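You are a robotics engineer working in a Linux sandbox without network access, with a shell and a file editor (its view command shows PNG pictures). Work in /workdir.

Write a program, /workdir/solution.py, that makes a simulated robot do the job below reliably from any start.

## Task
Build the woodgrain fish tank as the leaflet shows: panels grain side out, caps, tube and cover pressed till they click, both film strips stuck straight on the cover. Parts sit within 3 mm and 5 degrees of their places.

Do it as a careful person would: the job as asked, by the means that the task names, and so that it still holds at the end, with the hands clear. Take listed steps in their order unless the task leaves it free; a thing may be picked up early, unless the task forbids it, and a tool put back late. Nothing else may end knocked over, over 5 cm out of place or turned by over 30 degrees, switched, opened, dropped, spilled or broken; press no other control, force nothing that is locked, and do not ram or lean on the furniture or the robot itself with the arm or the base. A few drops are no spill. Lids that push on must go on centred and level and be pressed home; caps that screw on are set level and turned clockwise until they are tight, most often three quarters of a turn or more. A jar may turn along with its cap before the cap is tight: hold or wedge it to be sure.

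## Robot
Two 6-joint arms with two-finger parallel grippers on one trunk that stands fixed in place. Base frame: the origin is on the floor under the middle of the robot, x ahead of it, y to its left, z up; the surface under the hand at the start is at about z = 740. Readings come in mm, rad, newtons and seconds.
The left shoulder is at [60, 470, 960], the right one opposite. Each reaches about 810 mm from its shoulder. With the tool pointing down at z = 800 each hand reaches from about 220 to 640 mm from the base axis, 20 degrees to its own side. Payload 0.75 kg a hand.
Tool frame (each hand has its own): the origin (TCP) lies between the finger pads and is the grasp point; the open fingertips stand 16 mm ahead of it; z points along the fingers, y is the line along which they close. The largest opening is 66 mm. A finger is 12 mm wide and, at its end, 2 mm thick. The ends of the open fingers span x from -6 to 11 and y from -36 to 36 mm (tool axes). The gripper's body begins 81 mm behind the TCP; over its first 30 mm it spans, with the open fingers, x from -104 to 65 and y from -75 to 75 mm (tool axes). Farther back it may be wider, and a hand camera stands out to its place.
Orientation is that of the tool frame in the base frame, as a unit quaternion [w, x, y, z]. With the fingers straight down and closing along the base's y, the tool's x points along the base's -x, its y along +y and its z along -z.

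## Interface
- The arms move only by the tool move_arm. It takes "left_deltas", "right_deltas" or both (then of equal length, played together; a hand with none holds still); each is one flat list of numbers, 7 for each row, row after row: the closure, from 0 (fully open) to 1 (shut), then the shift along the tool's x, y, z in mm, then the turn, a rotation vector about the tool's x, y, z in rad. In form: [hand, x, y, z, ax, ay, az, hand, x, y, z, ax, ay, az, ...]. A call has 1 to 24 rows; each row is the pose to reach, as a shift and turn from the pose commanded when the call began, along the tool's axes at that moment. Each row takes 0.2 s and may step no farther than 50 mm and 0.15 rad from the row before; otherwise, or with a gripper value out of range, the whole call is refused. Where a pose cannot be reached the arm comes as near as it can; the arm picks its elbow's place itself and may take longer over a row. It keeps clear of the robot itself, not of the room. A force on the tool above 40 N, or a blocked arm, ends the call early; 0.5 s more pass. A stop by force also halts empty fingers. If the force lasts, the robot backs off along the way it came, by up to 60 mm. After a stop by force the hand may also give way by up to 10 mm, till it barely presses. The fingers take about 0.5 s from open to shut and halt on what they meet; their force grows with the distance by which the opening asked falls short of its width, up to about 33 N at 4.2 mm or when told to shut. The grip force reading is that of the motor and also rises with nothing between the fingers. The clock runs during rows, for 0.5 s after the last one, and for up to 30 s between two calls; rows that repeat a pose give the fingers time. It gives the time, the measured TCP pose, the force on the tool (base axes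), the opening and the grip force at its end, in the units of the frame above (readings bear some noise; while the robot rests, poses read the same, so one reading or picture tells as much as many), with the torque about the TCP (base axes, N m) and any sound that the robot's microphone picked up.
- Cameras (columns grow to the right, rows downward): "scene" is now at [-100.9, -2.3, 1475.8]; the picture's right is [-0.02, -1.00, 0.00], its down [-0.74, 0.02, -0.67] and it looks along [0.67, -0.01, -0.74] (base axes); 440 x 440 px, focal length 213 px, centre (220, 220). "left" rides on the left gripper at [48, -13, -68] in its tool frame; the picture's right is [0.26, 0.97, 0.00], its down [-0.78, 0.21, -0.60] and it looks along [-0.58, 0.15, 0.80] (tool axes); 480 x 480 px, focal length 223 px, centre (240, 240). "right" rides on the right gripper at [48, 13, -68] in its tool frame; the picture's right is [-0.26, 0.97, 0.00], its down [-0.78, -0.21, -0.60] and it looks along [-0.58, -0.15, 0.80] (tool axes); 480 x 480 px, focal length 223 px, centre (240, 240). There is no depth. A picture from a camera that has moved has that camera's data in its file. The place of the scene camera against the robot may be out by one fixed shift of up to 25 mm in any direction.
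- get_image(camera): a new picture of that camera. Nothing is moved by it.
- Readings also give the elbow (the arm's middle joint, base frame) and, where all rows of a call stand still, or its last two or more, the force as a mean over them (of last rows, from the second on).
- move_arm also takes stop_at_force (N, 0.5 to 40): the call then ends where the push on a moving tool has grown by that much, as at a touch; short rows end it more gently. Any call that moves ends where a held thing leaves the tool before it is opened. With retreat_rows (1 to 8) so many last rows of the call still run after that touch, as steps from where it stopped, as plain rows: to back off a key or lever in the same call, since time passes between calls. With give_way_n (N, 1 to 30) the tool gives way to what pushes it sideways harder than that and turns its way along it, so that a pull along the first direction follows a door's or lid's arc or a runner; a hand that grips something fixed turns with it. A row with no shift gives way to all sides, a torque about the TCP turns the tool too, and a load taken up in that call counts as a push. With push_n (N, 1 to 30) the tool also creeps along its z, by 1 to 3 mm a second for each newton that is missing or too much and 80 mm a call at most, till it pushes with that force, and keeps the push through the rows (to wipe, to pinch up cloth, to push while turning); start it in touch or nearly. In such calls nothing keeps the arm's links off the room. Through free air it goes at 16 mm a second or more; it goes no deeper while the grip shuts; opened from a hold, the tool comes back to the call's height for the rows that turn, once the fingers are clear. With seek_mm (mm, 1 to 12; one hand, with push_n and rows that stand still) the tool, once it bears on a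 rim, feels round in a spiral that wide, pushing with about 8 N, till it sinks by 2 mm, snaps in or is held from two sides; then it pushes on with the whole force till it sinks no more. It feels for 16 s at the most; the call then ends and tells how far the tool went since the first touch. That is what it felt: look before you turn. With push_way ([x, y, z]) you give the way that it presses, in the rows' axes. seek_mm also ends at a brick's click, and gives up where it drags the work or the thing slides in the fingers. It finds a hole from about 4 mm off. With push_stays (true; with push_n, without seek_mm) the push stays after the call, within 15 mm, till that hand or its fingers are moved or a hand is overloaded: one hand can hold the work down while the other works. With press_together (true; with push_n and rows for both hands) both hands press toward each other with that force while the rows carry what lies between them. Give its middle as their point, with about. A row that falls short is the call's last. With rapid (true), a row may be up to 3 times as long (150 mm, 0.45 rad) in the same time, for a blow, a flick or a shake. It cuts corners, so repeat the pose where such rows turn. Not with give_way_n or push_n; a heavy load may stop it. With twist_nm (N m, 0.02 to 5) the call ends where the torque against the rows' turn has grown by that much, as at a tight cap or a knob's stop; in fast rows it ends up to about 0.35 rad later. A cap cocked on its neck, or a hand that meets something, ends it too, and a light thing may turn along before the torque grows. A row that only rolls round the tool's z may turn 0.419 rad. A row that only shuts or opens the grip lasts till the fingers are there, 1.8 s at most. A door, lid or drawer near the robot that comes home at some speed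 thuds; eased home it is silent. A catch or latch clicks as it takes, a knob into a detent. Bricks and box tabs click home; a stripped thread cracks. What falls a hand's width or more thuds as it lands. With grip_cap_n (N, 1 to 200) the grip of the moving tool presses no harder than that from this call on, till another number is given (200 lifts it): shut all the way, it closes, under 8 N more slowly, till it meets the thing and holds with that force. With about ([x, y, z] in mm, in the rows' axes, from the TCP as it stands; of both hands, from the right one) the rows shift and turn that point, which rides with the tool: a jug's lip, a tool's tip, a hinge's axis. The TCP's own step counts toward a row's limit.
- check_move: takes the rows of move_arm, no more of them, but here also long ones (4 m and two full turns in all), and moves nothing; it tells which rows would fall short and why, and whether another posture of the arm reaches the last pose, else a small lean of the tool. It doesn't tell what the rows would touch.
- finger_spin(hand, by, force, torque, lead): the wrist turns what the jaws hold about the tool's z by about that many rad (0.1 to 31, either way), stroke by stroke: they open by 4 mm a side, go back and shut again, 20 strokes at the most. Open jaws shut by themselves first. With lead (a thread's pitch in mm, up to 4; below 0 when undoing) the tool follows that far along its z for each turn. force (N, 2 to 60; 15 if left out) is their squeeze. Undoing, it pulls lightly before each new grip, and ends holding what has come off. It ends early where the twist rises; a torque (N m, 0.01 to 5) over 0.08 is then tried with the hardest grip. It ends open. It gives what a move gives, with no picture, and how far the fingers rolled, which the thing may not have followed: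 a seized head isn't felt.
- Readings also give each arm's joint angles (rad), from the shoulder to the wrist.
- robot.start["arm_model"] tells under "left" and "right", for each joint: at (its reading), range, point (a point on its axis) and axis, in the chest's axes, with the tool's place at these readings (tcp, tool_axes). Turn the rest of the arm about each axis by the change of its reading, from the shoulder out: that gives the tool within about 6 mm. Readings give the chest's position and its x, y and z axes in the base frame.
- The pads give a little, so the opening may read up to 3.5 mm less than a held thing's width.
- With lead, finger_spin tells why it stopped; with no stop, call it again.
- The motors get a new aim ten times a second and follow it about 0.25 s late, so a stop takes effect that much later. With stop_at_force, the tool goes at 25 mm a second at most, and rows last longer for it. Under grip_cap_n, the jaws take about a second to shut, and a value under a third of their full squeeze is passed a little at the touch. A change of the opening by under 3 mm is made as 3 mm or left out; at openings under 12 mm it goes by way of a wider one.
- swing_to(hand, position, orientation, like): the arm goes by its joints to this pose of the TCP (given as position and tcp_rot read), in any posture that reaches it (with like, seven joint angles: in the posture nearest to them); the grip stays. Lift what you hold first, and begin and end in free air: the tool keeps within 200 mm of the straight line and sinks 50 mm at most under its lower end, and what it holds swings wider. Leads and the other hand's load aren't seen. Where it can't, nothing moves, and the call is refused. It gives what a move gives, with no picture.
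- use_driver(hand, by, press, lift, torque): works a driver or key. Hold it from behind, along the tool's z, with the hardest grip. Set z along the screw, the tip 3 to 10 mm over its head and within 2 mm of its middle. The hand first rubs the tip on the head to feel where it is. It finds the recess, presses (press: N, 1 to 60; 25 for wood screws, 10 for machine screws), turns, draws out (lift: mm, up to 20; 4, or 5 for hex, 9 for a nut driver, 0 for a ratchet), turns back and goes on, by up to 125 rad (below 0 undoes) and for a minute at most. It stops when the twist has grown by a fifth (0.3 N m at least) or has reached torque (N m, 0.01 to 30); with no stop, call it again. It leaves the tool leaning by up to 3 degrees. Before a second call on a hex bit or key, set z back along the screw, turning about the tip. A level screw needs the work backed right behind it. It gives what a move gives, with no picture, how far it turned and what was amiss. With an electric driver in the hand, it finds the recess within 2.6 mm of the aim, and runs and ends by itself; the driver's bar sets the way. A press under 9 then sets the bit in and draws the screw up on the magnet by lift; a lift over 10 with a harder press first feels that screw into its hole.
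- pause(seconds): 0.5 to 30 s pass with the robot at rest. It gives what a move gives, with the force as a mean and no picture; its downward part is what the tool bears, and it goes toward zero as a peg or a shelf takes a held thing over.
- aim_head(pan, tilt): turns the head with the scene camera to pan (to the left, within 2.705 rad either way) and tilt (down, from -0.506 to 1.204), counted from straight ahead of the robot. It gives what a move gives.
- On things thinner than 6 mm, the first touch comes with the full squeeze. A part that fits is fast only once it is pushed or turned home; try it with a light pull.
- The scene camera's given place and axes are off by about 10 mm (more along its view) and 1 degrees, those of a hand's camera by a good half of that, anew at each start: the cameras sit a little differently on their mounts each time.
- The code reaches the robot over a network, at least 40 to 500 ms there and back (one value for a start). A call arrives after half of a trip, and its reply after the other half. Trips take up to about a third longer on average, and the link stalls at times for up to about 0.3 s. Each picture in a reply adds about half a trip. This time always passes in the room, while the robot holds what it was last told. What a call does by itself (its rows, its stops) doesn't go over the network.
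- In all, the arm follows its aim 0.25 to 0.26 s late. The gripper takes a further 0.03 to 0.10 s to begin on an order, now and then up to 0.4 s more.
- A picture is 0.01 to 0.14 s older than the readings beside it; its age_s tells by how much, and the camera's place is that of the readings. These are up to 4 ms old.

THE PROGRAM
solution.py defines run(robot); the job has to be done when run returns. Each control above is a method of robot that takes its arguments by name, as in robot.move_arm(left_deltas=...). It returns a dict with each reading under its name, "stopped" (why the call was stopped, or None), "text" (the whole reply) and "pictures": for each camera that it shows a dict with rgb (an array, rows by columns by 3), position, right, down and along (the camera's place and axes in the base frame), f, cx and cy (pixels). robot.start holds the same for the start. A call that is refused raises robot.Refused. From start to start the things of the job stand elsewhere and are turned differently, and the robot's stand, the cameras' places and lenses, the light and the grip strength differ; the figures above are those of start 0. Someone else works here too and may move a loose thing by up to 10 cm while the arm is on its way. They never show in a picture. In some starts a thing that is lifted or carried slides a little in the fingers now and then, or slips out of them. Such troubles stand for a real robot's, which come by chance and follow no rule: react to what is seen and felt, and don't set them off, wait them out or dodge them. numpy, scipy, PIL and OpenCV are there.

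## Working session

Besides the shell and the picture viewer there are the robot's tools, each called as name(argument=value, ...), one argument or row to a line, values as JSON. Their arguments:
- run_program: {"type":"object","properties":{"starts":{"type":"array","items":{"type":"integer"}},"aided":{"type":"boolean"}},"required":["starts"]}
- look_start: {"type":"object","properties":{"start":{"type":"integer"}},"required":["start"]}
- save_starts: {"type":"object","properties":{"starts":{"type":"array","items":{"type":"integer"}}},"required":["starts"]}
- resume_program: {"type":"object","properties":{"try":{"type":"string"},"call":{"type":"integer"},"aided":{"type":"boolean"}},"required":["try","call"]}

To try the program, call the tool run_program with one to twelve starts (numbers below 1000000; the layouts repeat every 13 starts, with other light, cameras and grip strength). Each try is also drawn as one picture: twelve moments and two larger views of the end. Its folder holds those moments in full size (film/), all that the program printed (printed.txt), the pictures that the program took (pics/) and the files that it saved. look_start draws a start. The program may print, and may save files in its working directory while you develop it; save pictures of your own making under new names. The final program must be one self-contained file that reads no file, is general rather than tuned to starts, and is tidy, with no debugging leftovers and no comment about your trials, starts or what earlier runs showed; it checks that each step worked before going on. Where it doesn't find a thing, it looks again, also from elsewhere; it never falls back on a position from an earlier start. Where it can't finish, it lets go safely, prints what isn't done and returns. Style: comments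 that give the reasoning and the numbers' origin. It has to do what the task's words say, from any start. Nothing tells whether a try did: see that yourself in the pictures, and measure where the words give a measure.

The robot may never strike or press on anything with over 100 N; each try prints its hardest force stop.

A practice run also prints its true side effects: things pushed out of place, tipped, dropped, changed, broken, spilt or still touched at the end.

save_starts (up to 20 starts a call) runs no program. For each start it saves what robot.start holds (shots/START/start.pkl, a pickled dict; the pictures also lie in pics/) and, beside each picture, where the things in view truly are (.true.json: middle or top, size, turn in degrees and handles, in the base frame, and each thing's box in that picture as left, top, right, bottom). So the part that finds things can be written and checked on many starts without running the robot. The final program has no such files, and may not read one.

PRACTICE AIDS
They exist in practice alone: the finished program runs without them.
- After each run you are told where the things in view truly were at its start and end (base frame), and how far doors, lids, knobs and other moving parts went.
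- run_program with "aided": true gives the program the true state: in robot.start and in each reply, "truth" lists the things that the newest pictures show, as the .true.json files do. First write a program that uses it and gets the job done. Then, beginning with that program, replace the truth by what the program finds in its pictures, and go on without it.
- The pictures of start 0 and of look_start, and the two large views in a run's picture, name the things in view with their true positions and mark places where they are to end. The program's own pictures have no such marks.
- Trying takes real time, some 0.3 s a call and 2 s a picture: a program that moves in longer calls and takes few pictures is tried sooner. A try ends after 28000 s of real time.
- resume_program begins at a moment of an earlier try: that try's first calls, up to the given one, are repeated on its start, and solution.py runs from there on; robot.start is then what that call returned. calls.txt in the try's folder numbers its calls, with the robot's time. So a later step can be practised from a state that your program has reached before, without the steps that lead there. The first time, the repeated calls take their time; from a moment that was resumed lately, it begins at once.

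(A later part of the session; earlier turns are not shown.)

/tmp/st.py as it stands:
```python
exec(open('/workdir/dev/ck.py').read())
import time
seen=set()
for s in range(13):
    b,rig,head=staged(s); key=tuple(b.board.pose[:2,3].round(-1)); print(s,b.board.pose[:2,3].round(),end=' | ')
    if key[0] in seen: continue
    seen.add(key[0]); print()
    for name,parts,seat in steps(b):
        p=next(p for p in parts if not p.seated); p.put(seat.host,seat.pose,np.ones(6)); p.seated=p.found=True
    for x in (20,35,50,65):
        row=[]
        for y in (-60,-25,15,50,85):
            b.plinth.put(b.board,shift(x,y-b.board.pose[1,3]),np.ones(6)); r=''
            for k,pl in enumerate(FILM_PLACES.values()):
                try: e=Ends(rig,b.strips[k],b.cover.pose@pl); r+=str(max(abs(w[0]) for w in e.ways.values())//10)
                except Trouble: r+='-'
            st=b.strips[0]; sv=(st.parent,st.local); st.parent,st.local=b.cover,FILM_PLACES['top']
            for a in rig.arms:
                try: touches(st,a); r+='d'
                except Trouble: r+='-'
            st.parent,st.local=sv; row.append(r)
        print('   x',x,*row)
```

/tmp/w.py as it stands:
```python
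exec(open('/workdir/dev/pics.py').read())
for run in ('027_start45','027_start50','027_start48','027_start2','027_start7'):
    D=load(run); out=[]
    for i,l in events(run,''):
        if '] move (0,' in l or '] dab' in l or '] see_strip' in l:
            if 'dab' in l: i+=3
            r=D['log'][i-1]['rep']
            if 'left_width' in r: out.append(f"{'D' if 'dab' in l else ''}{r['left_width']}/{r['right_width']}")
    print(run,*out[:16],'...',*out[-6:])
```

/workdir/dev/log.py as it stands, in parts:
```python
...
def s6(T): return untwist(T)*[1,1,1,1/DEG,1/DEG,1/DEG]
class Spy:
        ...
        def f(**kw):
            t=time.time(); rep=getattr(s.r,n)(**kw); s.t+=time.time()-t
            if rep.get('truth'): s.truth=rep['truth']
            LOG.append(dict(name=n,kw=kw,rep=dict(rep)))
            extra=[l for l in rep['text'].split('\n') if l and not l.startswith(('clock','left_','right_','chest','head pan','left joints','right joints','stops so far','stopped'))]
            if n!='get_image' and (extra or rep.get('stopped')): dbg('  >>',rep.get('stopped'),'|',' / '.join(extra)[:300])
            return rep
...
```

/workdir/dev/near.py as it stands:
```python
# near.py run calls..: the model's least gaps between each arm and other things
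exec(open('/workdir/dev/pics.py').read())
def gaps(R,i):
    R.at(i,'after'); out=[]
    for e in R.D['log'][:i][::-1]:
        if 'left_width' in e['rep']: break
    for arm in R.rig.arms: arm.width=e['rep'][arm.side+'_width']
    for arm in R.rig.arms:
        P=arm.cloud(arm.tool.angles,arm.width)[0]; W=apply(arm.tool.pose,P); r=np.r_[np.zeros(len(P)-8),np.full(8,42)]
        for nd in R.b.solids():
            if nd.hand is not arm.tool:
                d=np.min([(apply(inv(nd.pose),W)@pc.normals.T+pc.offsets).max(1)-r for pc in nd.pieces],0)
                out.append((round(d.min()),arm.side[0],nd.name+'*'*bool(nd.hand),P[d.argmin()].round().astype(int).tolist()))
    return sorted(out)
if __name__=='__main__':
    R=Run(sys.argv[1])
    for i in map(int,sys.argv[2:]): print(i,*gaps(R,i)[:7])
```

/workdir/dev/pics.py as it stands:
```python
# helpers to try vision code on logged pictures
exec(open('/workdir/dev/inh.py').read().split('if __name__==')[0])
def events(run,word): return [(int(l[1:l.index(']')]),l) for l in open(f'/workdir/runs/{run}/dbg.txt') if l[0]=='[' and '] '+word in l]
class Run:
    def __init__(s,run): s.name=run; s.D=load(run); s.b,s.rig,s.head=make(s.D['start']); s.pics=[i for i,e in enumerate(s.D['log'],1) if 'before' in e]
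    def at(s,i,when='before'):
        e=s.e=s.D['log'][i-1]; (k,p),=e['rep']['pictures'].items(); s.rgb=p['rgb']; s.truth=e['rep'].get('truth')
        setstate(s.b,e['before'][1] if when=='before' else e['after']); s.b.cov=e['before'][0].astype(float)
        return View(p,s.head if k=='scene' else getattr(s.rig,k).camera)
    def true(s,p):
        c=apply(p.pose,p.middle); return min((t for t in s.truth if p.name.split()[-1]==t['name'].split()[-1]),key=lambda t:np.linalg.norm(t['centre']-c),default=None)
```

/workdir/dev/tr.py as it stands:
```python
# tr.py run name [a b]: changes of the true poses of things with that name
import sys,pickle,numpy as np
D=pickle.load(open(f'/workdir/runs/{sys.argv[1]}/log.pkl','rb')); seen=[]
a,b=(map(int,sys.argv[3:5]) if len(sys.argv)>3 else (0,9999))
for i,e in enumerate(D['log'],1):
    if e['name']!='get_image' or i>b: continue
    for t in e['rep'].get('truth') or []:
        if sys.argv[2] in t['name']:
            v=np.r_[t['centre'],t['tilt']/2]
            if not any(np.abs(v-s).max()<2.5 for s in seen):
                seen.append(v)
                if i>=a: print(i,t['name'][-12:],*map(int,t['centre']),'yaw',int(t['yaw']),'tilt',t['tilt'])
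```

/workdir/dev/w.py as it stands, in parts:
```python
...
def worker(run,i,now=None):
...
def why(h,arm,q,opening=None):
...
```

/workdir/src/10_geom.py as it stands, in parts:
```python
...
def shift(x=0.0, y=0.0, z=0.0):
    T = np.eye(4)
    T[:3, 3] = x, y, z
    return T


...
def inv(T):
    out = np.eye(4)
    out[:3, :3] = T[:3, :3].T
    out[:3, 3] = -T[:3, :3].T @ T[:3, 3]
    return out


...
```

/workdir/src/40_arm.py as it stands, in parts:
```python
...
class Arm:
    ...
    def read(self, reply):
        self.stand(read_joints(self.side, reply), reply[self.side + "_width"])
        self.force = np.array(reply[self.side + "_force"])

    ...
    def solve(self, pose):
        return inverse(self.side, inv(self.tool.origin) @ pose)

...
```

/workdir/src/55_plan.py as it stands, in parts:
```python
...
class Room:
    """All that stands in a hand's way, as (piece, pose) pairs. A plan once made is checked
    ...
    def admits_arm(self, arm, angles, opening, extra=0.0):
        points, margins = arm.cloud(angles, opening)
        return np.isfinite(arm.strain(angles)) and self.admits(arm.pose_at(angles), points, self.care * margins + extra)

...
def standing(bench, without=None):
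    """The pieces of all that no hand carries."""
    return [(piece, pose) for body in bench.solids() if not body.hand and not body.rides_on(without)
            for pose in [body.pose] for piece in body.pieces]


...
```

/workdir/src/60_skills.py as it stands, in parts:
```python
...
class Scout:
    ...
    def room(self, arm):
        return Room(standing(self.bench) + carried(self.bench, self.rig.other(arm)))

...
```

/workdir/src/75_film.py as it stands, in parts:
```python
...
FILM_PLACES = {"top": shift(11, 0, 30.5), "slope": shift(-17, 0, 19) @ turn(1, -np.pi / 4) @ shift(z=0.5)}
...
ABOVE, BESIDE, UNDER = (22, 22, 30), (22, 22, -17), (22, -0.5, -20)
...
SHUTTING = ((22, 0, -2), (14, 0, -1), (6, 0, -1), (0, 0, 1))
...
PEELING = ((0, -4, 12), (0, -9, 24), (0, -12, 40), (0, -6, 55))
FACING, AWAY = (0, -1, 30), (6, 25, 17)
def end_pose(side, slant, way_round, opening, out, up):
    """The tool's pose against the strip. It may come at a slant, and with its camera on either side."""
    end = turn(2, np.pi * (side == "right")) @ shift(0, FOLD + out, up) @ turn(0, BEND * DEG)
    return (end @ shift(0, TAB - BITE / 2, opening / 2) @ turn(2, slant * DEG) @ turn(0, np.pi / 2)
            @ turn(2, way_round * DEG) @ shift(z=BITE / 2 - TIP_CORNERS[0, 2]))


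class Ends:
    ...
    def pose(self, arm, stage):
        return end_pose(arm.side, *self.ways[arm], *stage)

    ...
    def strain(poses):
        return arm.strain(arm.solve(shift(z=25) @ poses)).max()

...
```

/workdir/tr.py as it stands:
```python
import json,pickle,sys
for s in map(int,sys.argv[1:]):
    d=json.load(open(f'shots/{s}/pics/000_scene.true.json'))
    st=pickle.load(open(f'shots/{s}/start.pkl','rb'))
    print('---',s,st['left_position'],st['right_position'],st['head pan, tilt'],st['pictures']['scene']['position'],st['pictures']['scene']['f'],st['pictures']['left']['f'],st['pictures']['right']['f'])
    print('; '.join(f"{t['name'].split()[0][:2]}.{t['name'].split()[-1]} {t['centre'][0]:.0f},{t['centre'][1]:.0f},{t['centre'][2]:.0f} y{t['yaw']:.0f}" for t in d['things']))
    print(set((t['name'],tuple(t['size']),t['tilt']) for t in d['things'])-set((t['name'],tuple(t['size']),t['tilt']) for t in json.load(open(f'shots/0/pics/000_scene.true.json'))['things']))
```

run_program(
  starts=[68,86,79,71,77,61,69,57],
  aided=true,
)

```text
start 68: the program ran to its end; ended at 1342 s after 682 calls; force stops 0; side effects: none; picture: runs/034_start68/film.png
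truly, at the start (base frame, mm): fish tank plinth middle [546.0, 25.0, 777.0], turned -81.0 degrees; long woodgrain panel middle [444.0, 280.0, 777.0], turned -90.0 degrees; long woodgrain panel middle [482.0, 280.0, 777.0], turned -90.0 degrees; short woodgrain panel middle [368.0, 280.0, 777.0], turned -90.0 degrees; short woodgrain panel middle [406.0, 280.0, 777.0], turned -90.0 degrees; small clear tank middle [587.0, 270.0, 809.0], turned -90.0 degrees; small tank hood middle [676.0, -338.0, 763.0], turned -94.0 degrees; small woodgrain film strip middle [360.0, 0.0, 772.0], turned -90.0 degrees; small woodgrain film strip middle [415.0, 0.0, 772.0], turned -90.0 degrees; corner cap middle [384.0, 86.0, 758.0], turned -150.0 degrees; corner cap middle [561.0, -138.0, 758.0], turned 163.0 degrees; corner cap middle [519.0, -217.0, 758.0], turned 96.0 degrees; corner cap middle [592.0, -173.0, 758.0], turned 12.0 degrees; lamp tube middle [385.0, -300.0, 768.0], turned -90.0 degrees; light cover middle [467.0, -300.0, 764.0], turned -90.0 degrees; wooden tube rest middle [385.0, -300.0, 761.0], turned -90.0 degrees
truly, at the end (base frame, mm): fish tank plinth middle [510.0, -1.0, 777.0], turned -94.0 degrees; long woodgrain panel middle [443.0, 4.0, 777.0], turned -94.0 degrees; short woodgrain panel middle [517.0, 106.0, 777.0], turned 176.0 degrees; short woodgrain panel middle [502.0, -107.0, 777.0], turned -4.0 degrees; small clear tank middle [509.0, 0.0, 817.0], turned -94.0 degrees; small tank hood middle [510.0, -1.0, 887.0], turned -94.0 degrees; small woodgrain film strip middle [549.0, -5.0, 912.0], turned -93.0 degrees; small woodgrain film strip middle [414.0, -1.0, 772.0], turned -90.0 degrees; corner cap middle [450.0, 111.0, 807.0], turned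 136.0 degrees; light cover middle [540.0, -4.0, 896.0], turned -94.0 degrees; wooden tube rest middle [385.0, -300.0, 761.0], turned -90.0 degrees; wooden panel stand middle [420.0, 281.0, 758.0], turned -90.0 degrees
Gave up: no hand can take it there. Not done: laying the film strip on the slope, pressing the film strip on the slope.
calls 682 pics 182 real 2149 in calls 1350

start 86: the program ran to its end; ended at 1283 s after 651 calls; force stops 0; side effects: none; picture: runs/034_start86/film.png
truly, at the start (base frame, mm): fish tank plinth middle [565.0, 31.0, 777.0], turned 88.0 degrees; long woodgrain panel middle [444.0, 330.0, 777.0], turned -90.0 degrees; long woodgrain panel middle [482.0, 330.0, 777.0], turned -90.0 degrees; short woodgrain panel middle [368.0, 330.0, 777.0], turned -90.0 degrees; short woodgrain panel middle [406.0, 330.0, 777.0], turned -90.0 degrees; small clear tank middle [587.0, 320.0, 809.0], turned -90.0 degrees; small tank hood middle [612.0, -297.0, 764.0], turned -96.0 degrees; small woodgrain film strip middle [360.0, 50.0, 772.0], turned -90.0 degrees; small woodgrain film strip middle [415.0, 50.0, 772.0], turned -90.0 degrees; corner cap middle [373.0, -40.0, 758.0], turned -10.0 degrees; corner cap middle [415.0, -102.0, 758.0], turned -90.0 degrees; corner cap middle [615.0, -139.0, 758.0], turned 172.0 degrees; corner cap middle [576.0, -116.0, 758.0], turned 153.0 degrees; lamp tube middle [385.0, -250.0, 768.0], turned -90.0 degrees; light cover middle [467.0, -250.0, 764.0], turned -90.0 degrees; waxed film block middle [388.0, 50.0, 761.0], turned -90.0 degrees
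truly, at the end (base frame, mm): fish tank plinth middle [539.0, 21.0, 777.0], turned 101.0 degrees; long woodgrain panel middle [473.0, 9.0, 777.0], turned -79.0 degrees; short woodgrain panel middle [559.0, -84.0, 777.0], turned 11.0 degrees; short woodgrain panel middle [519.0, 126.0, 777.0], turned -169.0 degrees; small clear tank middle [540.0, 21.0, 817.0], turned -79.0 degrees; small tank hood middle [539.0, 19.0, 887.0], turned -79.0 degrees; small woodgrain film strip middle [577.0, 29.0, 912.0], turned -79.0 degrees; small woodgrain film strip middle [551.0, 22.0, 900.0], turned -79.0 degrees; corner cap middle [493.0, -97.0, 807.0], turned -160.0 degrees; corner cap middle [453.0, 114.0, 807.0], turned 146.0 degrees; light cover middle [568.0, 25.0, 896.0], turned -79.0 degrees; wooden panel stand middle [429.0, 330.0, 758.0], turned -90.0 degrees; wooden tube rest middle [386.0, -250.0, 761.0], turned -91.0 degrees; folded teal t-shirt middle [529.0, -719.0, 769.0], turned -89.0 degrees
The fish tank is built.
calls 651 pics 161 real 1667 in calls 1293

start 79: the program ran to its end; ended at 1333 s after 628 calls; force stops 0; side effects: none; picture: runs/034_start79/film.png
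truly, at the start (base frame, mm): fish tank plinth middle [548.0, 47.0, 777.0], turned -89.0 degrees; long woodgrain panel middle [440.0, 326.0, 777.0], turned -89.0 degrees; long woodgrain panel middle [478.0, 326.0, 777.0], turned -89.0 degrees; short woodgrain panel middle [364.0, 325.0, 777.0], turned -89.0 degrees; short woodgrain panel middle [402.0, 326.0, 777.0], turned -89.0 degrees; small clear tank middle [582.0, 317.0, 809.0], turned -89.0 degrees; small tank hood middle [630.0, -256.0, 764.0], turned -10.0 degrees; small woodgrain film strip middle [358.0, 45.0, 772.0], turned -89.0 degrees; small woodgrain film strip middle [413.0, 46.0, 772.0], turned -89.0 degrees; corner cap middle [366.0, -59.0, 758.0], turned -95.0 degrees; corner cap middle [419.0, -128.0, 758.0], turned 9.0 degrees; corner cap middle [455.0, -133.0, 758.0], turned -104.0 degrees; corner cap middle [580.0, -110.0, 758.0], turned 71.0 degrees; lamp tube middle [386.0, -255.0, 768.0], turned -89.0 degrees; light cover middle [467.0, -334.0, 764.0], turned -88.0 degrees; waxed film block middle [385.0, 45.0, 761.0], turned -89.0 degrees
truly, at the end (base frame, mm): fish tank plinth middle [514.0, 20.0, 777.0], turned -86.0 degrees; long woodgrain panel middle [447.0, 15.0, 777.0], turned -86.0 degrees; short woodgrain panel middle [521.0, -86.0, 777.0], turned 4.0 degrees; short woodgrain panel middle [506.0, 127.0, 777.0], turned -176.0 degrees; small clear tank middle [514.0, 21.0, 817.0], turned -86.0 degrees; small tank hood middle [515.0, 20.0, 887.0], turned -86.0 degrees; small woodgrain film strip middle [558.0, 22.0, 911.0], turned -87.0 degrees; small woodgrain film strip middle [528.0, 22.0, 900.0], turned -86.0 degrees; corner cap middle [439.0, 123.0, 807.0], turned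 -136.0 degrees; corner cap middle [454.0, -91.0, 807.0], turned 104.0 degrees; light cover middle [545.0, 22.0, 896.0], turned -87.0 degrees; wooden panel stand middle [424.0, 326.0, 758.0], turned -89.0 degrees; wooden tube rest middle [387.0, -254.0, 761.0], turned -91.0 degrees
The fish tank is built.
calls 628 pics 164 real 1714 in calls 1344

start 71: the program ran to its end; ended at 1260 s after 615 calls; force stops 0; side effects: none; picture: runs/034_start71/film.png
truly, at the start (base frame, mm): fish tank plinth middle [545.0, 19.0, 777.0], turned -85.0 degrees; long woodgrain panel middle [444.0, 280.0, 777.0], turned -90.0 degrees; long woodgrain panel middle [482.0, 280.0, 777.0], turned -90.0 degrees; short woodgrain panel middle [368.0, 280.0, 777.0], turned -90.0 degrees; short woodgrain panel middle [406.0, 280.0, 777.0], turned -90.0 degrees; small clear tank middle [587.0, 270.0, 809.0], turned -90.0 degrees; small tank hood middle [627.0, -358.0, 764.0], turned 102.0 degrees; small woodgrain film strip middle [360.0, 0.0, 772.0], turned -90.0 degrees; small woodgrain film strip middle [415.0, 0.0, 772.0], turned -90.0 degrees; corner cap middle [327.0, -169.0, 758.0], turned -146.0 degrees; corner cap middle [559.0, -188.0, 758.0], turned -172.0 degrees; corner cap middle [492.0, -154.0, 758.0], turned 127.0 degrees; corner cap middle [618.0, -175.0, 758.0], turned -91.0 degrees; lamp tube middle [385.0, -300.0, 768.0], turned -90.0 degrees; light cover middle [467.0, -300.0, 764.0], turned -90.0 degrees; waxed film block middle [388.0, 0.0, 761.0], turned -90.0 degrees
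truly, at the end (base frame, mm): fish tank plinth middle [512.0, -27.0, 777.0], turned -87.0 degrees; long woodgrain panel middle [445.0, -30.0, 777.0], turned -87.0 degrees; short woodgrain panel middle [505.0, 80.0, 777.0], turned -177.0 degrees; short woodgrain panel middle [518.0, -133.0, 777.0], turned 3.0 degrees; small clear tank middle [511.0, -28.0, 817.0], turned -87.0 degrees; small tank hood middle [510.0, -29.0, 887.0], turned -87.0 degrees; small woodgrain film strip middle [551.0, -26.0, 912.0], turned -86.0 degrees; small woodgrain film strip middle [523.0, -27.0, 901.0], turned -86.0 degrees; corner cap middle [451.0, -138.0, 807.0], turned -158.0 degrees; light cover middle [540.0, -27.0, 896.0], turned -86.0 degrees; wooden tube rest middle [387.0, -300.0, 761.0], turned -90.0 degrees; wooden panel stand middle [426.0, 281.0, 758.0], turned -89.0 degrees
The fish tank is built.
calls 615 pics 160 real 1710 in calls 1329

start 77: the program ran to its end; ended at 1281 s after 636 calls; force stops 0; side effects: none; picture: runs/034_start77/film.png
truly, at the start (base frame, mm): fish tank plinth middle [550.0, 0.0, 777.0], turned -90.0 degrees; long woodgrain panel middle [444.0, 280.0, 777.0], turned -90.0 degrees; long woodgrain panel middle [482.0, 280.0, 777.0], turned -90.0 degrees; short woodgrain panel middle [368.0, 280.0, 777.0], turned -90.0 degrees; short woodgrain panel middle [406.0, 280.0, 777.0], turned -90.0 degrees; small clear tank middle [587.0, 270.0, 809.0], turned -90.0 degrees; small tank hood middle [669.0, -363.0, 764.0], turned -58.0 degrees; small woodgrain film strip middle [360.0, 0.0, 772.0], turned -90.0 degrees; small woodgrain film strip middle [415.0, 0.0, 772.0], turned -90.0 degrees; corner cap middle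 [329.0, -261.0, 758.0], turned 141.0 degrees; corner cap middle [397.0, -194.0, 758.0], turned -180.0 degrees; corner cap middle [393.0, -143.0, 758.0], turned -158.0 degrees; corner cap middle [631.0, -152.0, 758.0], turned -153.0 degrees; lamp tube middle [385.0, -300.0, 768.0], turned -90.0 degrees; light cover middle [467.0, -300.0, 764.0], turned -90.0 degrees; waxed film block middle [388.0, 0.0, 761.0], turned -90.0 degrees
truly, at the end (base frame, mm): fish tank plinth middle [520.0, -29.0, 777.0], turned -92.0 degrees; long woodgrain panel middle [453.0, -25.0, 777.0], turned -92.0 degrees; short woodgrain panel middle [524.0, 78.0, 777.0], turned 178.0 degrees; short woodgrain panel middle [515.0, -136.0, 777.0], turned -2.0 degrees; small clear tank middle [521.0, -30.0, 817.0], turned -92.0 degrees; small tank hood middle [521.0, -31.0, 887.0], turned -92.0 degrees; small woodgrain film strip middle [561.0, -32.0, 911.0], turned -92.0 degrees; small woodgrain film strip middle [534.0, -31.0, 901.0], turned -92.0 degrees; corner cap middle [448.0, -133.0, 807.0], turned 117.0 degrees; light cover middle [551.0, -32.0, 896.0], turned -92.0 degrees; wooden tube rest middle [386.0, -300.0, 761.0], turned -90.0 degrees; wooden panel stand middle [424.0, 281.0, 758.0], turned -90.0 degrees
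The fish tank is built.
calls 636 pics 162 real 1805 in calls 1277

start 61: the program ran to its end; ended at 3713 s after 1425 calls; force stops 0; side effects: none; picture: runs/034_start61/film.png
truly, at the start (base frame, mm): fish tank plinth middle [483.0, 58.0, 777.0], turned 87.0 degrees; long woodgrain panel middle [395.0, 324.0, 777.0], turned -90.0 degrees; long woodgrain panel middle [433.0, 324.0, 777.0], turned -90.0 degrees; short woodgrain panel middle [319.0, 324.0, 777.0], turned -90.0 degrees; short woodgrain panel middle [357.0, 324.0, 777.0], turned -90.0 degrees; small clear tank middle [538.0, 313.0, 809.0], turned -90.0 degrees; small tank hood middle [538.0, -257.0, 764.0], turned -90.0 degrees; small woodgrain film strip middle [309.0, 44.0, 772.0], turned -90.0 degrees; small woodgrain film strip middle [364.0, 44.0, 772.0], turned -90.0 degrees; corner cap middle [287.0, -153.0, 758.0], turned 79.0 degrees; corner cap middle [385.0, -129.0, 758.0], turned 89.0 degrees; corner cap middle [566.0, -88.0, 758.0], turned 179.0 degrees; corner cap middle [439.0, -131.0, 758.0], turned 167.0 degrees; lamp tube middle [333.0, -256.0, 768.0], turned -90.0 degrees; light cover middle [415.0, -256.0, 764.0], turned -90.0 degrees; wooden tube rest middle [333.0, -256.0, 761.0], turned -90.0 degrees
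truly, at the end (base frame, mm): fish tank plinth middle [467.0, 37.0, 777.0], turned 94.0 degrees; long woodgrain panel middle [401.0, 32.0, 777.0], turned -86.0 degrees; short woodgrain panel middle [460.0, 144.0, 777.0], turned -176.0 degrees; short woodgrain panel middle [475.0, -69.0, 777.0], turned 4.0 degrees; small clear tank middle [468.0, 37.0, 817.0], turned -86.0 degrees; small tank hood middle [467.0, 36.0, 887.0], turned -86.0 degrees; small woodgrain film strip middle [507.0, 39.0, 912.0], turned -86.0 degrees; small woodgrain film strip middle [479.0, 37.0, 901.0], turned -86.0 degrees; corner cap middle [393.0, 140.0, 807.0], turned -106.0 degrees; light cover middle [497.0, 37.0, 896.0], turned -86.0 degrees; wooden panel stand middle [379.0, 324.0, 758.0], turned -90.0 degrees; wooden tube rest middle [333.0, -256.0, 761.0], turned -90.0 degrees; folded teal t-shirt middle [479.0, -719.0, 769.0], turned -89.0 degrees; folded teal t-shirt middle [496.0, -714.0, 749.0], turned -91.0 degrees
The fish tank is built.
calls 1425 pics 281 real 4591 in calls 3267

start 69: the program ran to its end; ended at 1244 s after 631 calls; force stops 0; side effects: none; picture: runs/034_start69/film.png
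truly, at the start (base frame, mm): fish tank plinth middle [534.0, 95.0, 777.0], turned -90.0 degrees; long woodgrain panel middle [394.0, 380.0, 777.0], turned -90.0 degrees; long woodgrain panel middle [432.0, 380.0, 777.0], turned -90.0 degrees; short woodgrain panel middle [318.0, 380.0, 777.0], turned -90.0 degrees; short woodgrain panel middle [356.0, 380.0, 777.0], turned -90.0 degrees; small clear tank middle [537.0, 370.0, 809.0], turned -90.0 degrees; small tank hood middle [589.0, -282.0, 764.0], turned -117.0 degrees; small woodgrain film strip middle [310.0, 100.0, 772.0], turned -90.0 degrees; small woodgrain film strip middle [365.0, 100.0, 772.0], turned -90.0 degrees; corner cap middle [336.0, 9.0, 758.0], turned -164.0 degrees; corner cap middle [550.0, -68.0, 758.0], turned 78.0 degrees; corner cap middle [587.0, -45.0, 758.0], turned -172.0 degrees; corner cap middle [433.0, -65.0, 758.0], turned -135.0 degrees; lamp tube middle [335.0, -200.0, 768.0], turned -90.0 degrees; light cover middle [417.0, -200.0, 764.0], turned -90.0 degrees; wooden tube rest middle [335.0, -200.0, 761.0], turned -90.0 degrees
truly, at the end (base frame, mm): fish tank plinth middle [479.0, 80.0, 777.0], turned -89.0 degrees; long woodgrain panel middle [412.0, 80.0, 777.0], turned -89.0 degrees; short woodgrain panel middle [478.0, 186.0, 777.0], turned -179.0 degrees; small clear tank middle [479.0, 79.0, 817.0], turned -89.0 degrees; small tank hood middle [480.0, 78.0, 887.0], turned -89.0 degrees; small woodgrain film strip middle [523.0, 76.0, 911.0], turned -89.0 degrees; small woodgrain film strip middle [493.0, 79.0, 900.0], turned -89.0 degrees; corner cap middle [410.0, 186.0, 807.0], turned 66.0 degrees; light cover middle [510.0, 78.0, 896.0], turned -89.0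 degrees; wooden panel stand middle [375.0, 380.0, 758.0], turned -90.0 degrees; wooden tube rest middle [335.0, -200.0, 761.0], turned -90.0 degrees; folded teal t-shirt middle [479.0, -669.0, 769.0], turned -89.0 degrees; folded teal t-shirt middle [496.0, -664.0, 749.0], turned -91.0 degrees
The fish tank is built.
calls 631 pics 166 real 1573 in calls 1290

start 57: the program ran to its end; ended at 1899 s after 744 calls; force stops 0; side effects: none; picture: runs/034_start57/film.png
truly, at the start (base frame, mm): fish tank plinth middle [483.0, 122.0, 777.0], turned -84.0 degrees; long woodgrain panel middle [394.0, 380.0, 777.0], turned -90.0 degrees; long woodgrain panel middle [432.0, 380.0, 777.0], turned -90.0 degrees; short woodgrain panel middle [318.0, 380.0, 777.0], turned -90.0 degrees; short woodgrain panel middle [356.0, 380.0, 777.0], turned -90.0 degrees; small clear tank middle [537.0, 370.0, 809.0], turned -90.0 degrees; small tank hood middle [599.0, -252.0, 764.0], turned 179.0 degrees; small woodgrain film strip middle [310.0, 100.0, 772.0], turned -90.0 degrees; small woodgrain film strip middle [365.0, 100.0, 772.0], turned -90.0 degrees; corner cap middle [323.0, -89.0, 758.0], turned 101.0 degrees; corner cap middle [588.0, -48.0, 758.0], turned 33.0 degrees; corner cap middle [605.0, -101.0, 758.0], turned -17.0 degrees; corner cap middle [633.0, -131.0, 748.0], turned -104.0 degrees; lamp tube middle [335.0, -200.0, 768.0], turned -90.0 degrees; light cover middle [417.0, -200.0, 764.0], turned -90.0 degrees; wooden tube rest middle [335.0, -200.0, 761.0], turned -90.0 degrees
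truly, at the end (base frame, mm): fish tank plinth middle [479.0, 108.0, 777.0], turned -95.0 degrees; long woodgrain panel middle [412.0, 115.0, 777.0], turned -95.0 degrees; short woodgrain panel middle [489.0, 214.0, 777.0], turned 175.0 degrees; small clear tank middle [480.0, 107.0, 817.0], turned -96.0 degrees; small tank hood middle [481.0, 106.0, 887.0], turned -96.0 degrees; small woodgrain film strip middle [522.0, 103.0, 912.0], turned -96.0 degrees; small woodgrain film strip middle [493.0, 105.0, 900.0], turned -96.0 degrees; corner cap middle [422.0, 221.0, 807.0], turned 5.0 degrees; light cover middle [511.0, 103.0, 896.0], turned -95.0 degrees; wooden panel stand middle [374.0, 380.0, 758.0], turned -90.0 degrees; wooden tube rest middle [335.0, -200.0, 761.0], turned -90.0 degrees; folded teal t-shirt middle [479.0, -669.0, 769.0], turned -89.0 degrees; folded teal t-shirt middle [496.0, -664.0, 749.0], turned -91.0 degrees
The fish tank is built.
calls 744 pics 191 real 2282 in calls 1771
```

```bash
cd /workdir; python3 dev/st.py 034 | sed 's/ | !no room for a hand at the film str@[0-9]*//g' | cut -c1-900; grep -h "best_station\|shift_plinth" runs/034_start{68,86,79,71,77,61,69,57}/dbg.txt | tr -s ' ' | cut -c1-100; python3 dev/fs.py 034; python3 dev/tr.py 034_start68 plinth;  python3 dev/tr.py 034_start86 plinth
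```

```text
57 | cap@161:7p,2,2p | cap@237:7p,3,2p | !the cap needed a closer look@271 | !missed the cap@282 | !the cap needed a closer look@295 | !the cap has turned in the fingers@336 | >> 6 (right hand): the held thing left the tool; the commanded@356 | !stopped on the way@356 | !the cap has turned in the fingers@386 | >> 3 (right hand): the held thing left the tool; the commanded@404 | !stopped on the way@404 | cap@429:8p,7p,7p,7p,7p,2,1p,0p | hood@499:4p,1,1p,1p
61 | cap@149:4p,1p | cap@196:3p,2p | cap@227:4p,2p | cap@268:8p,8p,2,2p | hood@325:2p,3,2p,3p | cover@387:1p,1,0p
68 | lost strip@134 | lost panel@167 | lost strip@235 | !the cap has turned in the fingers@255 | cap@273:4p,1p | cap@316:6p,3,3p | cap@346:8p,2,2p,2p | !the cap won't click@387 | lost cap@394 | lost cap@396 | lost cap@399 | !the cap needed a closer look@399 | cap@438:8p,3,3p,1p | hood@508:3p,1,1p,1p | cover@586:4p,1,0p | !no hand can take it there@682 | !no hand can take it there@682 | !no hand can take it there@682 | !no hand can take it there@682 | !no hand can take it there@682 | !no hand can take it there@682
69 | lost plinth@45 | !the plinth has been moved@45 | cap@184:8p,2,2p | cap@214:8p,8p,2,2p,1p | cap@249:4p,2p | cap@291:4p,2p | hood@362:3p,2,2p,2p | cover@445:1p,1,1p | lost strip@513 | lost strip@514
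71 | >>None | the left wrist leant on something, up to 9 N@70 | >>None | the left wrist leant on something, up to 7 N@72 | cap@180:8p,2,2p | cap@209:3p,1p | cap@252:2p,2p | !the cap needed a closer look@283 | cap@292:8p,8p,2,2p,2p | hood@385:2p,1,2p,2p | cover@449:1p,0,0p
77 | lost plinth@31 | !the plinth has been moved@31 | cap@226:10p,4,3p,2p | cap@276:3p,2p | hood@377:1p,1,1p,1p | cover@470:0p,0,0p
79 | !the long panel won't go home@86 | cap@219:7p,2,2p | cap@250:2p,2p | >> 5 (right hand): the held thing left the tool; the commanded@373 | !stopped on the way@373 | hood@398:2p,2,2p,2p
86 | cap@188:8p,2,2p,2p | cap@263:4p,1p | cap@306:8p,2,2p | hood@360:2p,1,2p,2p
[29] best_station [51.7 24.7 9.1] -> [24. 0. -4.] 187s
[41] shift_plinth [21.3 1.2 -3.9] 38s
[61] best_station [21.5 0.4 -3.8] -> [21.5 0.4 -3.8] 
[61] shift_plinth [21.5 0.4 -3.8] 
[82] best_station [21.4 0.5 -3.8] -> [21.4 0.5 -3.8] 4s
[82] shift_plinth [21.4 0.5 -3.8] 
[473] best_station [15.8 -0.4 -4. ] -> None 134s
[571] best_station [15.1 -0.4 -3.7] -> [15.1 -0.4 -3.7] 
[571] shift_plinth [15.1 -0.4 -3.7] 
[682] best_station [15.1 -2.3 -4.1] -> None 49s
[682] best_station [15.1 -2.3 -4.1] -> None 49s
[682] best_station [15.1 -2.3 -4.1] -> None 52s
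[682] best_station [15.1 -2.3 -4.1] -> None 70s
[682] best_station [15.1 -2.3 -4.1] -> None 50s
[682] best_station [15.1 -2.3 -4.1] -> None 50s
[29] best_station [ 70.3 -18.8 -1.6] -> [ 24. -12. 0.] 184s
[54] shift_plinth [ 22.6 -11.2 0.2] 56s
[327] best_station [ 21.5 -14.2 -0.1] -> [ 21.5 -14.2 -0.1] 
[327] shift_plinth [ 21.5 -14.2 -0.1] 
[421] best_station [ 21.1 -14.2 0. ] -> [ 21.1 -14.2 0. ] 
[421] shift_plinth [ 21.1 -14.2 0. ] 
[525] best_station [ 20.7 -15.1 -0.3] -> [ 64. -36. 0.] 39s
[577] shift_plinth [ 44.8 -28.1 10.6] 117s
[29] best_station [55.2 -0.1 -0.1] -> [ 24. -24. 4.] 241s
[54] shift_plinth [ 20.4 -24.6 4.2] 58s
[338] best_station [ 21.4 -28.4 3.8] -> [ 21.4 -28.4 3.8] 
[338] shift_plinth [ 21.4 -28.4 3.8] 
[29] best_station [50.6 18.9 5.1] -> [ 24. -24. 4.] 246s
[42] shift_plinth [ 20.2 -24.4 4.9] 38s
[332] best_station [ 18. -25.7 3.6] -> [ 18. -25.7 3.6] 4s
[332] shift_plinth [ 18. -25.7 3.6] 
[29] best_station [55.6 -0.1 -0. ] -> [ 24. -24. 0.] 281s
[43] best_station [ 19.5 -58.4 -0. ] -> [ 24. -24. 0.] 105s
[55] shift_plinth [ 27.9 -27.3 -1.9] 33s
[339] best_station [ 25.5 -28.8 -2.3] -> [ 25.5 -28.8 -2.3] 
[339] shift_plinth [ 25.5 -28.8 -2.3] 
[439] best_station [ 25.2 -28.4 -2.2] -> [ 25.2 -28.4 -2.2] 
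[439] shift_plinth [ 25.2 -28.4 -2.2] 
[454] best_station [ 25.2 -28.4 -2.2] -> [ 25.2 -28.4 -2.2] 
[454] shift_plinth [ 25.2 -28.4 -2.2] 
[29] best_station [39.2 15.2 -2.7] -> [39.2 15.2 -2.7] 15s
[29] shift_plinth [39.2 15.2 -2.7] 
[290] best_station [38.1 14.6 -3.1] -> [38.1 14.6 -3.1] 
[290] shift_plinth [38.1 14.6 -3.1] 
[484] best_station [36.8 13.9 -3.5] -> [ 88. -72. 0.] 56s
[534] shift_plinth [ 44.2 -53.4 21.3] 128s
[535] best_station [ 44.2 -53.4 21.3] -> [ 88. -72. 0.] 52s
[583] shift_plinth [ 45.4 -54.8 21.6] 149s
[584] best_station [ 45.4 -54.8 21.6] -> [ 88. -72. 0.] 50s
[634] shift_plinth [ 45.7 -55.3 21.4] 143s
[635] best_station [ 45.7 -55.3 21.4] -> [ 88. -72. 0.] 52s
[687] shift_plinth [ 44.9 -55.3 20.8] 129s
[688] best_station [ 44.9 -55.3 20.8] -> [ 88. -72. 0.] 73s
[739] shift_plinth [ 44.2 -54.8 20.6] 153s
[740] best_station [ 44.2 -54.8 20.6] -> [ 88. -72. 0.] 55s
[792] shift_plinth [ 45.2 -55.6 20.8] 141s
[793] best_station [ 45.2 -55.6 20.8] -> [ 88. -72. 0.] 53s
[847] shift_plinth [ 47.4 -53.3 21.3] 141s
[848] best_station [ 47.4 -53.3 21.3] -> [ 88. -72. 0.] 53s
[895] shift_plinth [ 46.7 -56. 20.5] 121s
[896] best_station [ 46.7 -56. 20.5] -> [ 88. -72. 0.] 55s
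[950] shift_plinth [ 46.9 -55.7 20.5] 131s
[951] best_station [ 46.9 -55.7 20.5] -> [ 88. -72. 0.] 53s
[1001] shift_plinth [ 46.6 -55.4 20.3] 144s
[1002] best_station [ 46.6 -55.4 20.3] -> [ 88. -72. 0.] 56s
[1047] shift_plinth [ 47.8 -55.3 20.7] 128s
[1048] best_station [ 47.8 -55.3 20.7] -> [ 88. -72. 0.] 61s
[1099] shift_plinth [ 45.3 -56.7 19.3] 132s
[1100] best_station [ 45.3 -56.7 19.3] -> [ 88. -72. 0.] 59s
[1149] shift_plinth [ 46.9 -55.2 19.9] 139s
[1150] best_station [ 46.9 -55.2 19.9] -> [ 88. -72. 0.] 57s
[1200] shift_plinth [ 47.3 -55.7 20.1] 117s
[1201] best_station [ 47.3 -55.7 20.1] -> [ 88. -72. 0.] 53s
[1250] shift_plinth [ 47. -55.9 19.9] 138s
[1251] best_station [ 47. -55.9 19.9] -> [ 88. -72. 0.] 55s
[1301] shift_plinth [ 47.6 -55.6 20.1] 141s
[1302] best_station [ 47.6 -55.6 20.1] -> [ 32. -12. 0.] 
[1351] shift_plinth [22.7 -6.4 4.5] 99s
[29] best_station [89.3 -5.1 -0. ] -> [ 32. -24. 0.] 86s
[57] best_station [21.3 37.1 6.3] -> [ 32. -24. 0.] 57s
[68] shift_plinth [ 38. -20.9 2.3] 30s
[328] best_station [ 35.2 -22.7 0.8] -> [ 35.2 -22.7 0.8] 
[328] shift_plinth [ 35.2 -22.7 0.8] 
[429] best_station [ 34.2 -19.4 0.7] -> [ 34.2 -19.4 0.7] 
[429] shift_plinth [ 34.2 -19.4 0.7] 
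[29] best_station [38.3 22.1 6. ] -> [ 32. -12. 0.] 82s
[43] shift_plinth [35.9 -7.9 0.4] 42s
[460] best_station [31.7 -7. -0. ] -> [31.7 -7. -0. ] 
[460] shift_plinth [31.7 -7. -0. ] 
[655] best_station [31.2 -8. -0.1] -> [32. 12. -4.] 72s
[667] shift_plinth [34.6 8.5 -5.6] 42s
034_start57 [-0.   1.   0.5] -1 [-0.8  0.4  0.3] -1 seen 0.4,-0.3 -1.,-1.6
034_start61 [-0.9  1.3  0.5] 0 [0.  1.3 0.9] 0 seen -0.9,-0.6 0.3,0.8
034_start68 [-2.  -0.4  0.5] 1 seen -1.7,-1.6
034_start69 [ 2.  -2.2 -0.5] 0 [ 0.   1.3 -0.5] 0 seen 1.8,-3.1 0.9,-0.8
034_start71 [0.  0.2 0.5] 0 [0.7 1.2 0.2] 0 seen -0.3,0.5 0.6,0.4
034_start77 [-1.   0.3 -0.5] 0 [0.7 0.4 0.2] 0 seen -0.9,0.1 0.7,-2.6
034_start79 [ 2.  -0.7 -0.5] 0 [ 0.   0.9 -0.5] 1 seen 1.8,-0.5 0.5,1.1
034_start86 [-1.4  2.2  0.5] 0 [-0.2  0.3 -0.3] 0 seen -2.,1.9 -1.1,0.7
3  tank plinth 546 25 777 yaw -81 tilt 0
41  tank plinth 516 1 777 yaw -94 tilt 0
288  tank plinth 513 2 777 yaw -94 tilt 0
451  tank plinth 510 0 777 yaw -94 tilt 0
3  tank plinth 565 31 777 yaw 88 tilt 0
42  tank plinth 526 44 777 yaw 94 tilt 0
54  tank plinth 517 38 777 yaw 90 tilt 0
327  tank plinth 516 35 777 yaw 90 tilt 0
537  tank plinth 538 26 777 yaw 100 tilt 0
550  tank plinth 536 23 777 yaw 99 tilt 0
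561  tank plinth 542 22 777 yaw 102 tilt 0
577  tank plinth 539 21 777 yaw 101 tilt 0
```

```bash
cd /workdir && cat > dev/ew.py <<'E'
# ew.py run call strip place: why the film's ends can't be taken
import sys
_a=sys.argv[1:]
exec(open('/workdir/dev/w.py').read())
for arg in _a:
    run,i,pl=arg.split(':'); h=worker(run,int(i)); b=h.bench; place=FILM_PLACES[pl]
    strip=next(s for s in b.strips if s.found and not s.seated); room=Room(standing(b,strip)); cover=b.cover
    print(arg,'strip',s6(inv(b.board.pose)@strip.pose),'cover',s6(inv(b.board.pose)@cover.pose))
    over=cover.pose@FILM_PLACES['top']; route=[strip.pose,shift(z=over[2,3]-strip.pose[2,3])@strip.pose,over]
    stages=[(strip.pose,s) for s in (ABOVE,BESIDE,UNDER,SHUTTING[0])]+[(f,PEELING[-1]) for f in route]+[(cover.pose@place,s) for s in (FACING,(AWAY[0],0,0),AWAY)]
    for arm in h.rig.arms:
        res=[]
        for way in itertools.product(range(-30,31,10),(0,180)):
            bad=[(k,q,st) for k,(f,st) in enumerate(stages) for q in [arm.solve(f@end_pose(arm.side,*way,*st))] if not room.admits_arm(arm,q,st[0])]
            res.append((way,bad))
        if any(not bad for _,bad in res): print('  ',arm.side,'ok',[w for w,bad in res if not bad]); continue
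        for way,bad in res:
            if way[1]==0 and abs(way[0])<=20: print('  ',arm.side,way,[(k,'limit '+str(q.round(2).tolist()) if not np.isfinite(arm.strain(q)) else [w for w in why(h,arm,q,st[0]+1e-6) if w[1]!='film strip' or w[0]<0][0]) for k,q,st in bad[:3]])
E
python3 dev/ew.py 034_start61:484:slope 034_start57:655:slope 034_start86:525:slope 034_start68:682:slope 033_start62:526:slope 033_start73:634:slope | cut -c1-260
```

```text
034_start61:484:slope strip [-80.3   1.4  24.   -0.   -0.    0. ] cover [ 65.3  11.8 132.9   0.3  -0.1  -3.4]
   left (-20, 0) [(1, (-4.8, 'hood', [29, 75, -81])), (2, (-7.8, 'short panel', [47, -10, -63])), (3, (-7.4, 'tank', [65, -2, -63]))]
   left (-10, 0) [(1, (-1.9, 'rack', [19, -75, -100])), (2, (-6.2, 'cap', [38, -2, -63])), (3, (-2.0, 'cap', [47, -10, -63]))]
   left (0, 0) [(6, 'limit [0.34, 0.58, 1.27, 1.02, 1.19, 3.06]')]
   left (10, 0) [(1, (-1.8, 'rack', [-20, -75, -100]))]
   left (20, 0) [(1, (-1.8, 'rack', [-10, -75, -106])), (2, (-3.5, 'board', [-30, -75, -81]))]
   right ok [(-10, 0), (0, 0), (10, 0)]
034_start57:655:slope strip [-79.7   0.8  24.1  -0.1  -0.1   0. ] cover [ 60.   -7.  132.3   0.2  -0.3   0.1]
   left (-20, 0) [(1, (-0.3, 'board', [29, -75, -81])), (2, (-10.5, 'cap', [26, 16, -42])), (3, (-2.2, 'tank', [28, 40, -50]))]
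   left (-10, 0) [(1, (-1.3, 'rack', [19, -75, -100])), (2, (-2.2, 'cap', [26, 16, -42])), (6, 'limit [0.26, 0.56, 1.32, 1.02, 1.35, 3.03]')]
   left (0, 0) [(6, 'limit [0.27, 0.44, 1.51, 1.07, 1.12, 2.96]')]
   left (10, 0) [(1, (-1.1, 'rack', [-20, -75, -100]))]
   left (20, 0) [(1, (-1.8, 'rack', [-10, -75, -106])), (2, (-3.7, 'board', [-30, -75, -81]))]
   right ok [(-10, 0), (0, 0)]
034_start86:525:slope strip [-80.4   1.1  24.    0.1  -0.    0.1] cover [ 50.  -15.5 132.5   0.2  -0.3  -0. ]
   left (-20, 0) [(1, (-0.5, 'rack', [0, -75, -100])), (2, (-9.5, 'cap', [19, 22, -34])), (3, (-4.5, 'tank', [26, 40, -42]))]
   left (-10, 0) [(1, (-1.7, 'rack', [19, -75, -100])), (2, (-3.3, 'cap', [24, 22, -39])), (5, 'limit [0.43, 0.32, 1.71, 1.1, 1.15, 2.97]')]
   left (0, 0) [(6, 'limit [0.37, 0.66, 1.14, 1.01, 1.14, -3.13]')]
   left (10, 0) [(1, (-1.4, 'rack', [-20, -75, -100])), (6, 'limit [0.4, 0.54, 1.35, 1.07, 0.89, 3.08]')]
   left (20, 0) [(1, (-1.4, 'rack', [-10, -75, -106])), (2, (-3.2, 'board', [-30, -75, -81])), (6, 'limit [0.45, 0.45, 1.52, 1.16, 0.65, 2.98]')]
   right ok [(-10, 0)]
034_start68:682:slope strip [-79.5   0.1  23.6  -0.2  -0.7  -0.1] cover [ 44.5  -4.5 132.3  -0.2  -0.8  -3.4]
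   left (-20, 0) [(0, (-1.7, 'hood', [26, 40, -42])), (1, (-7.6, 'cap', [19, 20, -33])), (2, (-9.4, 'plinth', [20, -11, -36]))]
   left (-10, 0) [(1, (-1.3, 'rack', [0, -75, -100])), (2, (-6.3, 'cap', [28, 16, -50])), (3, (-2.5, 'cap', [20, -11, -36]))]
   left (0, 0) [(1, (-0.9, 'rack', [-20, -75, -100])), (2, (-1.7, 'cap', [26, 16, -42])), (5, 'limit [0.55, 0.29, 1.75, 1.17, 0.86, 2.98]')]
   left (10, 0) [(1, (-1.7, 'rack', [0, -75, -100])), (2, (-0.1, 'board', [-30, -75, -81])), (6, 'limit [0.45, 0.61, 1.21, 1.04, 0.92, 3.12]')]
   left (20, 0) [(1, (-2.5, 'board', [-30, -75, -81])), (2, (-5.4, 'board', [-30, -75, -81])), (6, 'limit [0.49, 0.52, 1.4, 1.13, 0.67, 3.02]')]
   right (-20, 0) [(1, (-0.5, 'board', [29, -75, -81])), (2, (-3.6, 'board', [29, -75, -81]))]
   right (-10, 0) [(2, (-1.0, 'cap', [-18, 11, -38]))]
   right (0, 0) [(1, (-1.7, 'cap', [-12, 21, -21])), (2, (-9.5, 'cap', [-18, 11, -38])), (3, (-3.7, 'cap', [-14, -11, -24]))]
   right (10, 0) [(1, (-7.2, 'cap', [-12, 21, -21])), (2, (-11.2, 'cap', [-12, 11, -39])), (3, (-6.4, 'cap', [-15, -11, -28]))]
   right (20, 0) [(1, (-7.9, 'cap', [-12, 21, -21])), (2, (-11.3, 'cap', [-2, 11, -39])), (3, (-8.2, 'plinth', [-11, -24, -17]))]
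033_start62:526:slope strip [-79.3   1.3  24.2   0.   -0.    0. ] cover [ 44.3 -39.6 132.    0.2   0.    0.8]
   left (-20, 0) [(1, (-0.7, 'rack', [0, -75, -100])), (2, (-3.0, 'board', [29, -75, -81])), (6, 'limit [0.41, 0.8, 0.88, 1.01, 1.5, -3.01]')]
   left (-10, 0) [(1, (-1.9, 'rack', [19, -75, -100])), (6, 'limit [0.43, 0.64, 1.15, 1.02, 1.25, -3.1]')]
   left (0, 0) [(6, 'limit [0.46, 0.52, 1.36, 1.05, 1.01, 3.12]')]
   left (10, 0) [(1, (-1.7, 'rack', [-20, -75, -100])), (6, 'limit [0.5, 0.42, 1.54, 1.11, 0.77, 3.05]')]
   left (20, 0) [(1, (-1.5, 'rack', [-10, -75, -106])), (2, (-3.2, 'board', [-30, -75, -81]))]
   right ok [(-10, 0)]
033_start73:634:slope strip [-78.5   2.   24.   -0.1  -0.6  -0.2] cover [ 45.4 -22.3 132.2   0.2  -0.3  -0.4]
   left (-20, 0) [(1, (-1.2, 'rack', [0, -75, -100])), (2, (-9.8, 'cap', [17, 25, -25])), (3, (-5.8, 'cap', [16, 11, -16]))]
   left (-10, 0) [(1, (-2.1, 'rack', [19, -75, -100])), (2, (-5.2, 'cap', [17, 25, -25])), (3, (-0.8, 'cap', [16, 11, -16]))]
   left (0, 0) [(6, 'limit [0.38, 0.66, 1.14, 1.01, 1.13, -3.13]')]
   left (10, 0) [(1, (-2.5, 'rack', [-20, -75, -100])), (6, 'limit [0.42, 0.54, 1.36, 1.07, 0.88, 3.08]')]
   left (20, 0) [(1, (-2.7, 'rack', [-10, -75, -106])), (2, (-4.5, 'board', [-30, -75, -81])), (6, 'limit [0.46, 0.45, 1.52, 1.17, 0.64, 2.98]')]
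   right ok [(-10, 0)]
```

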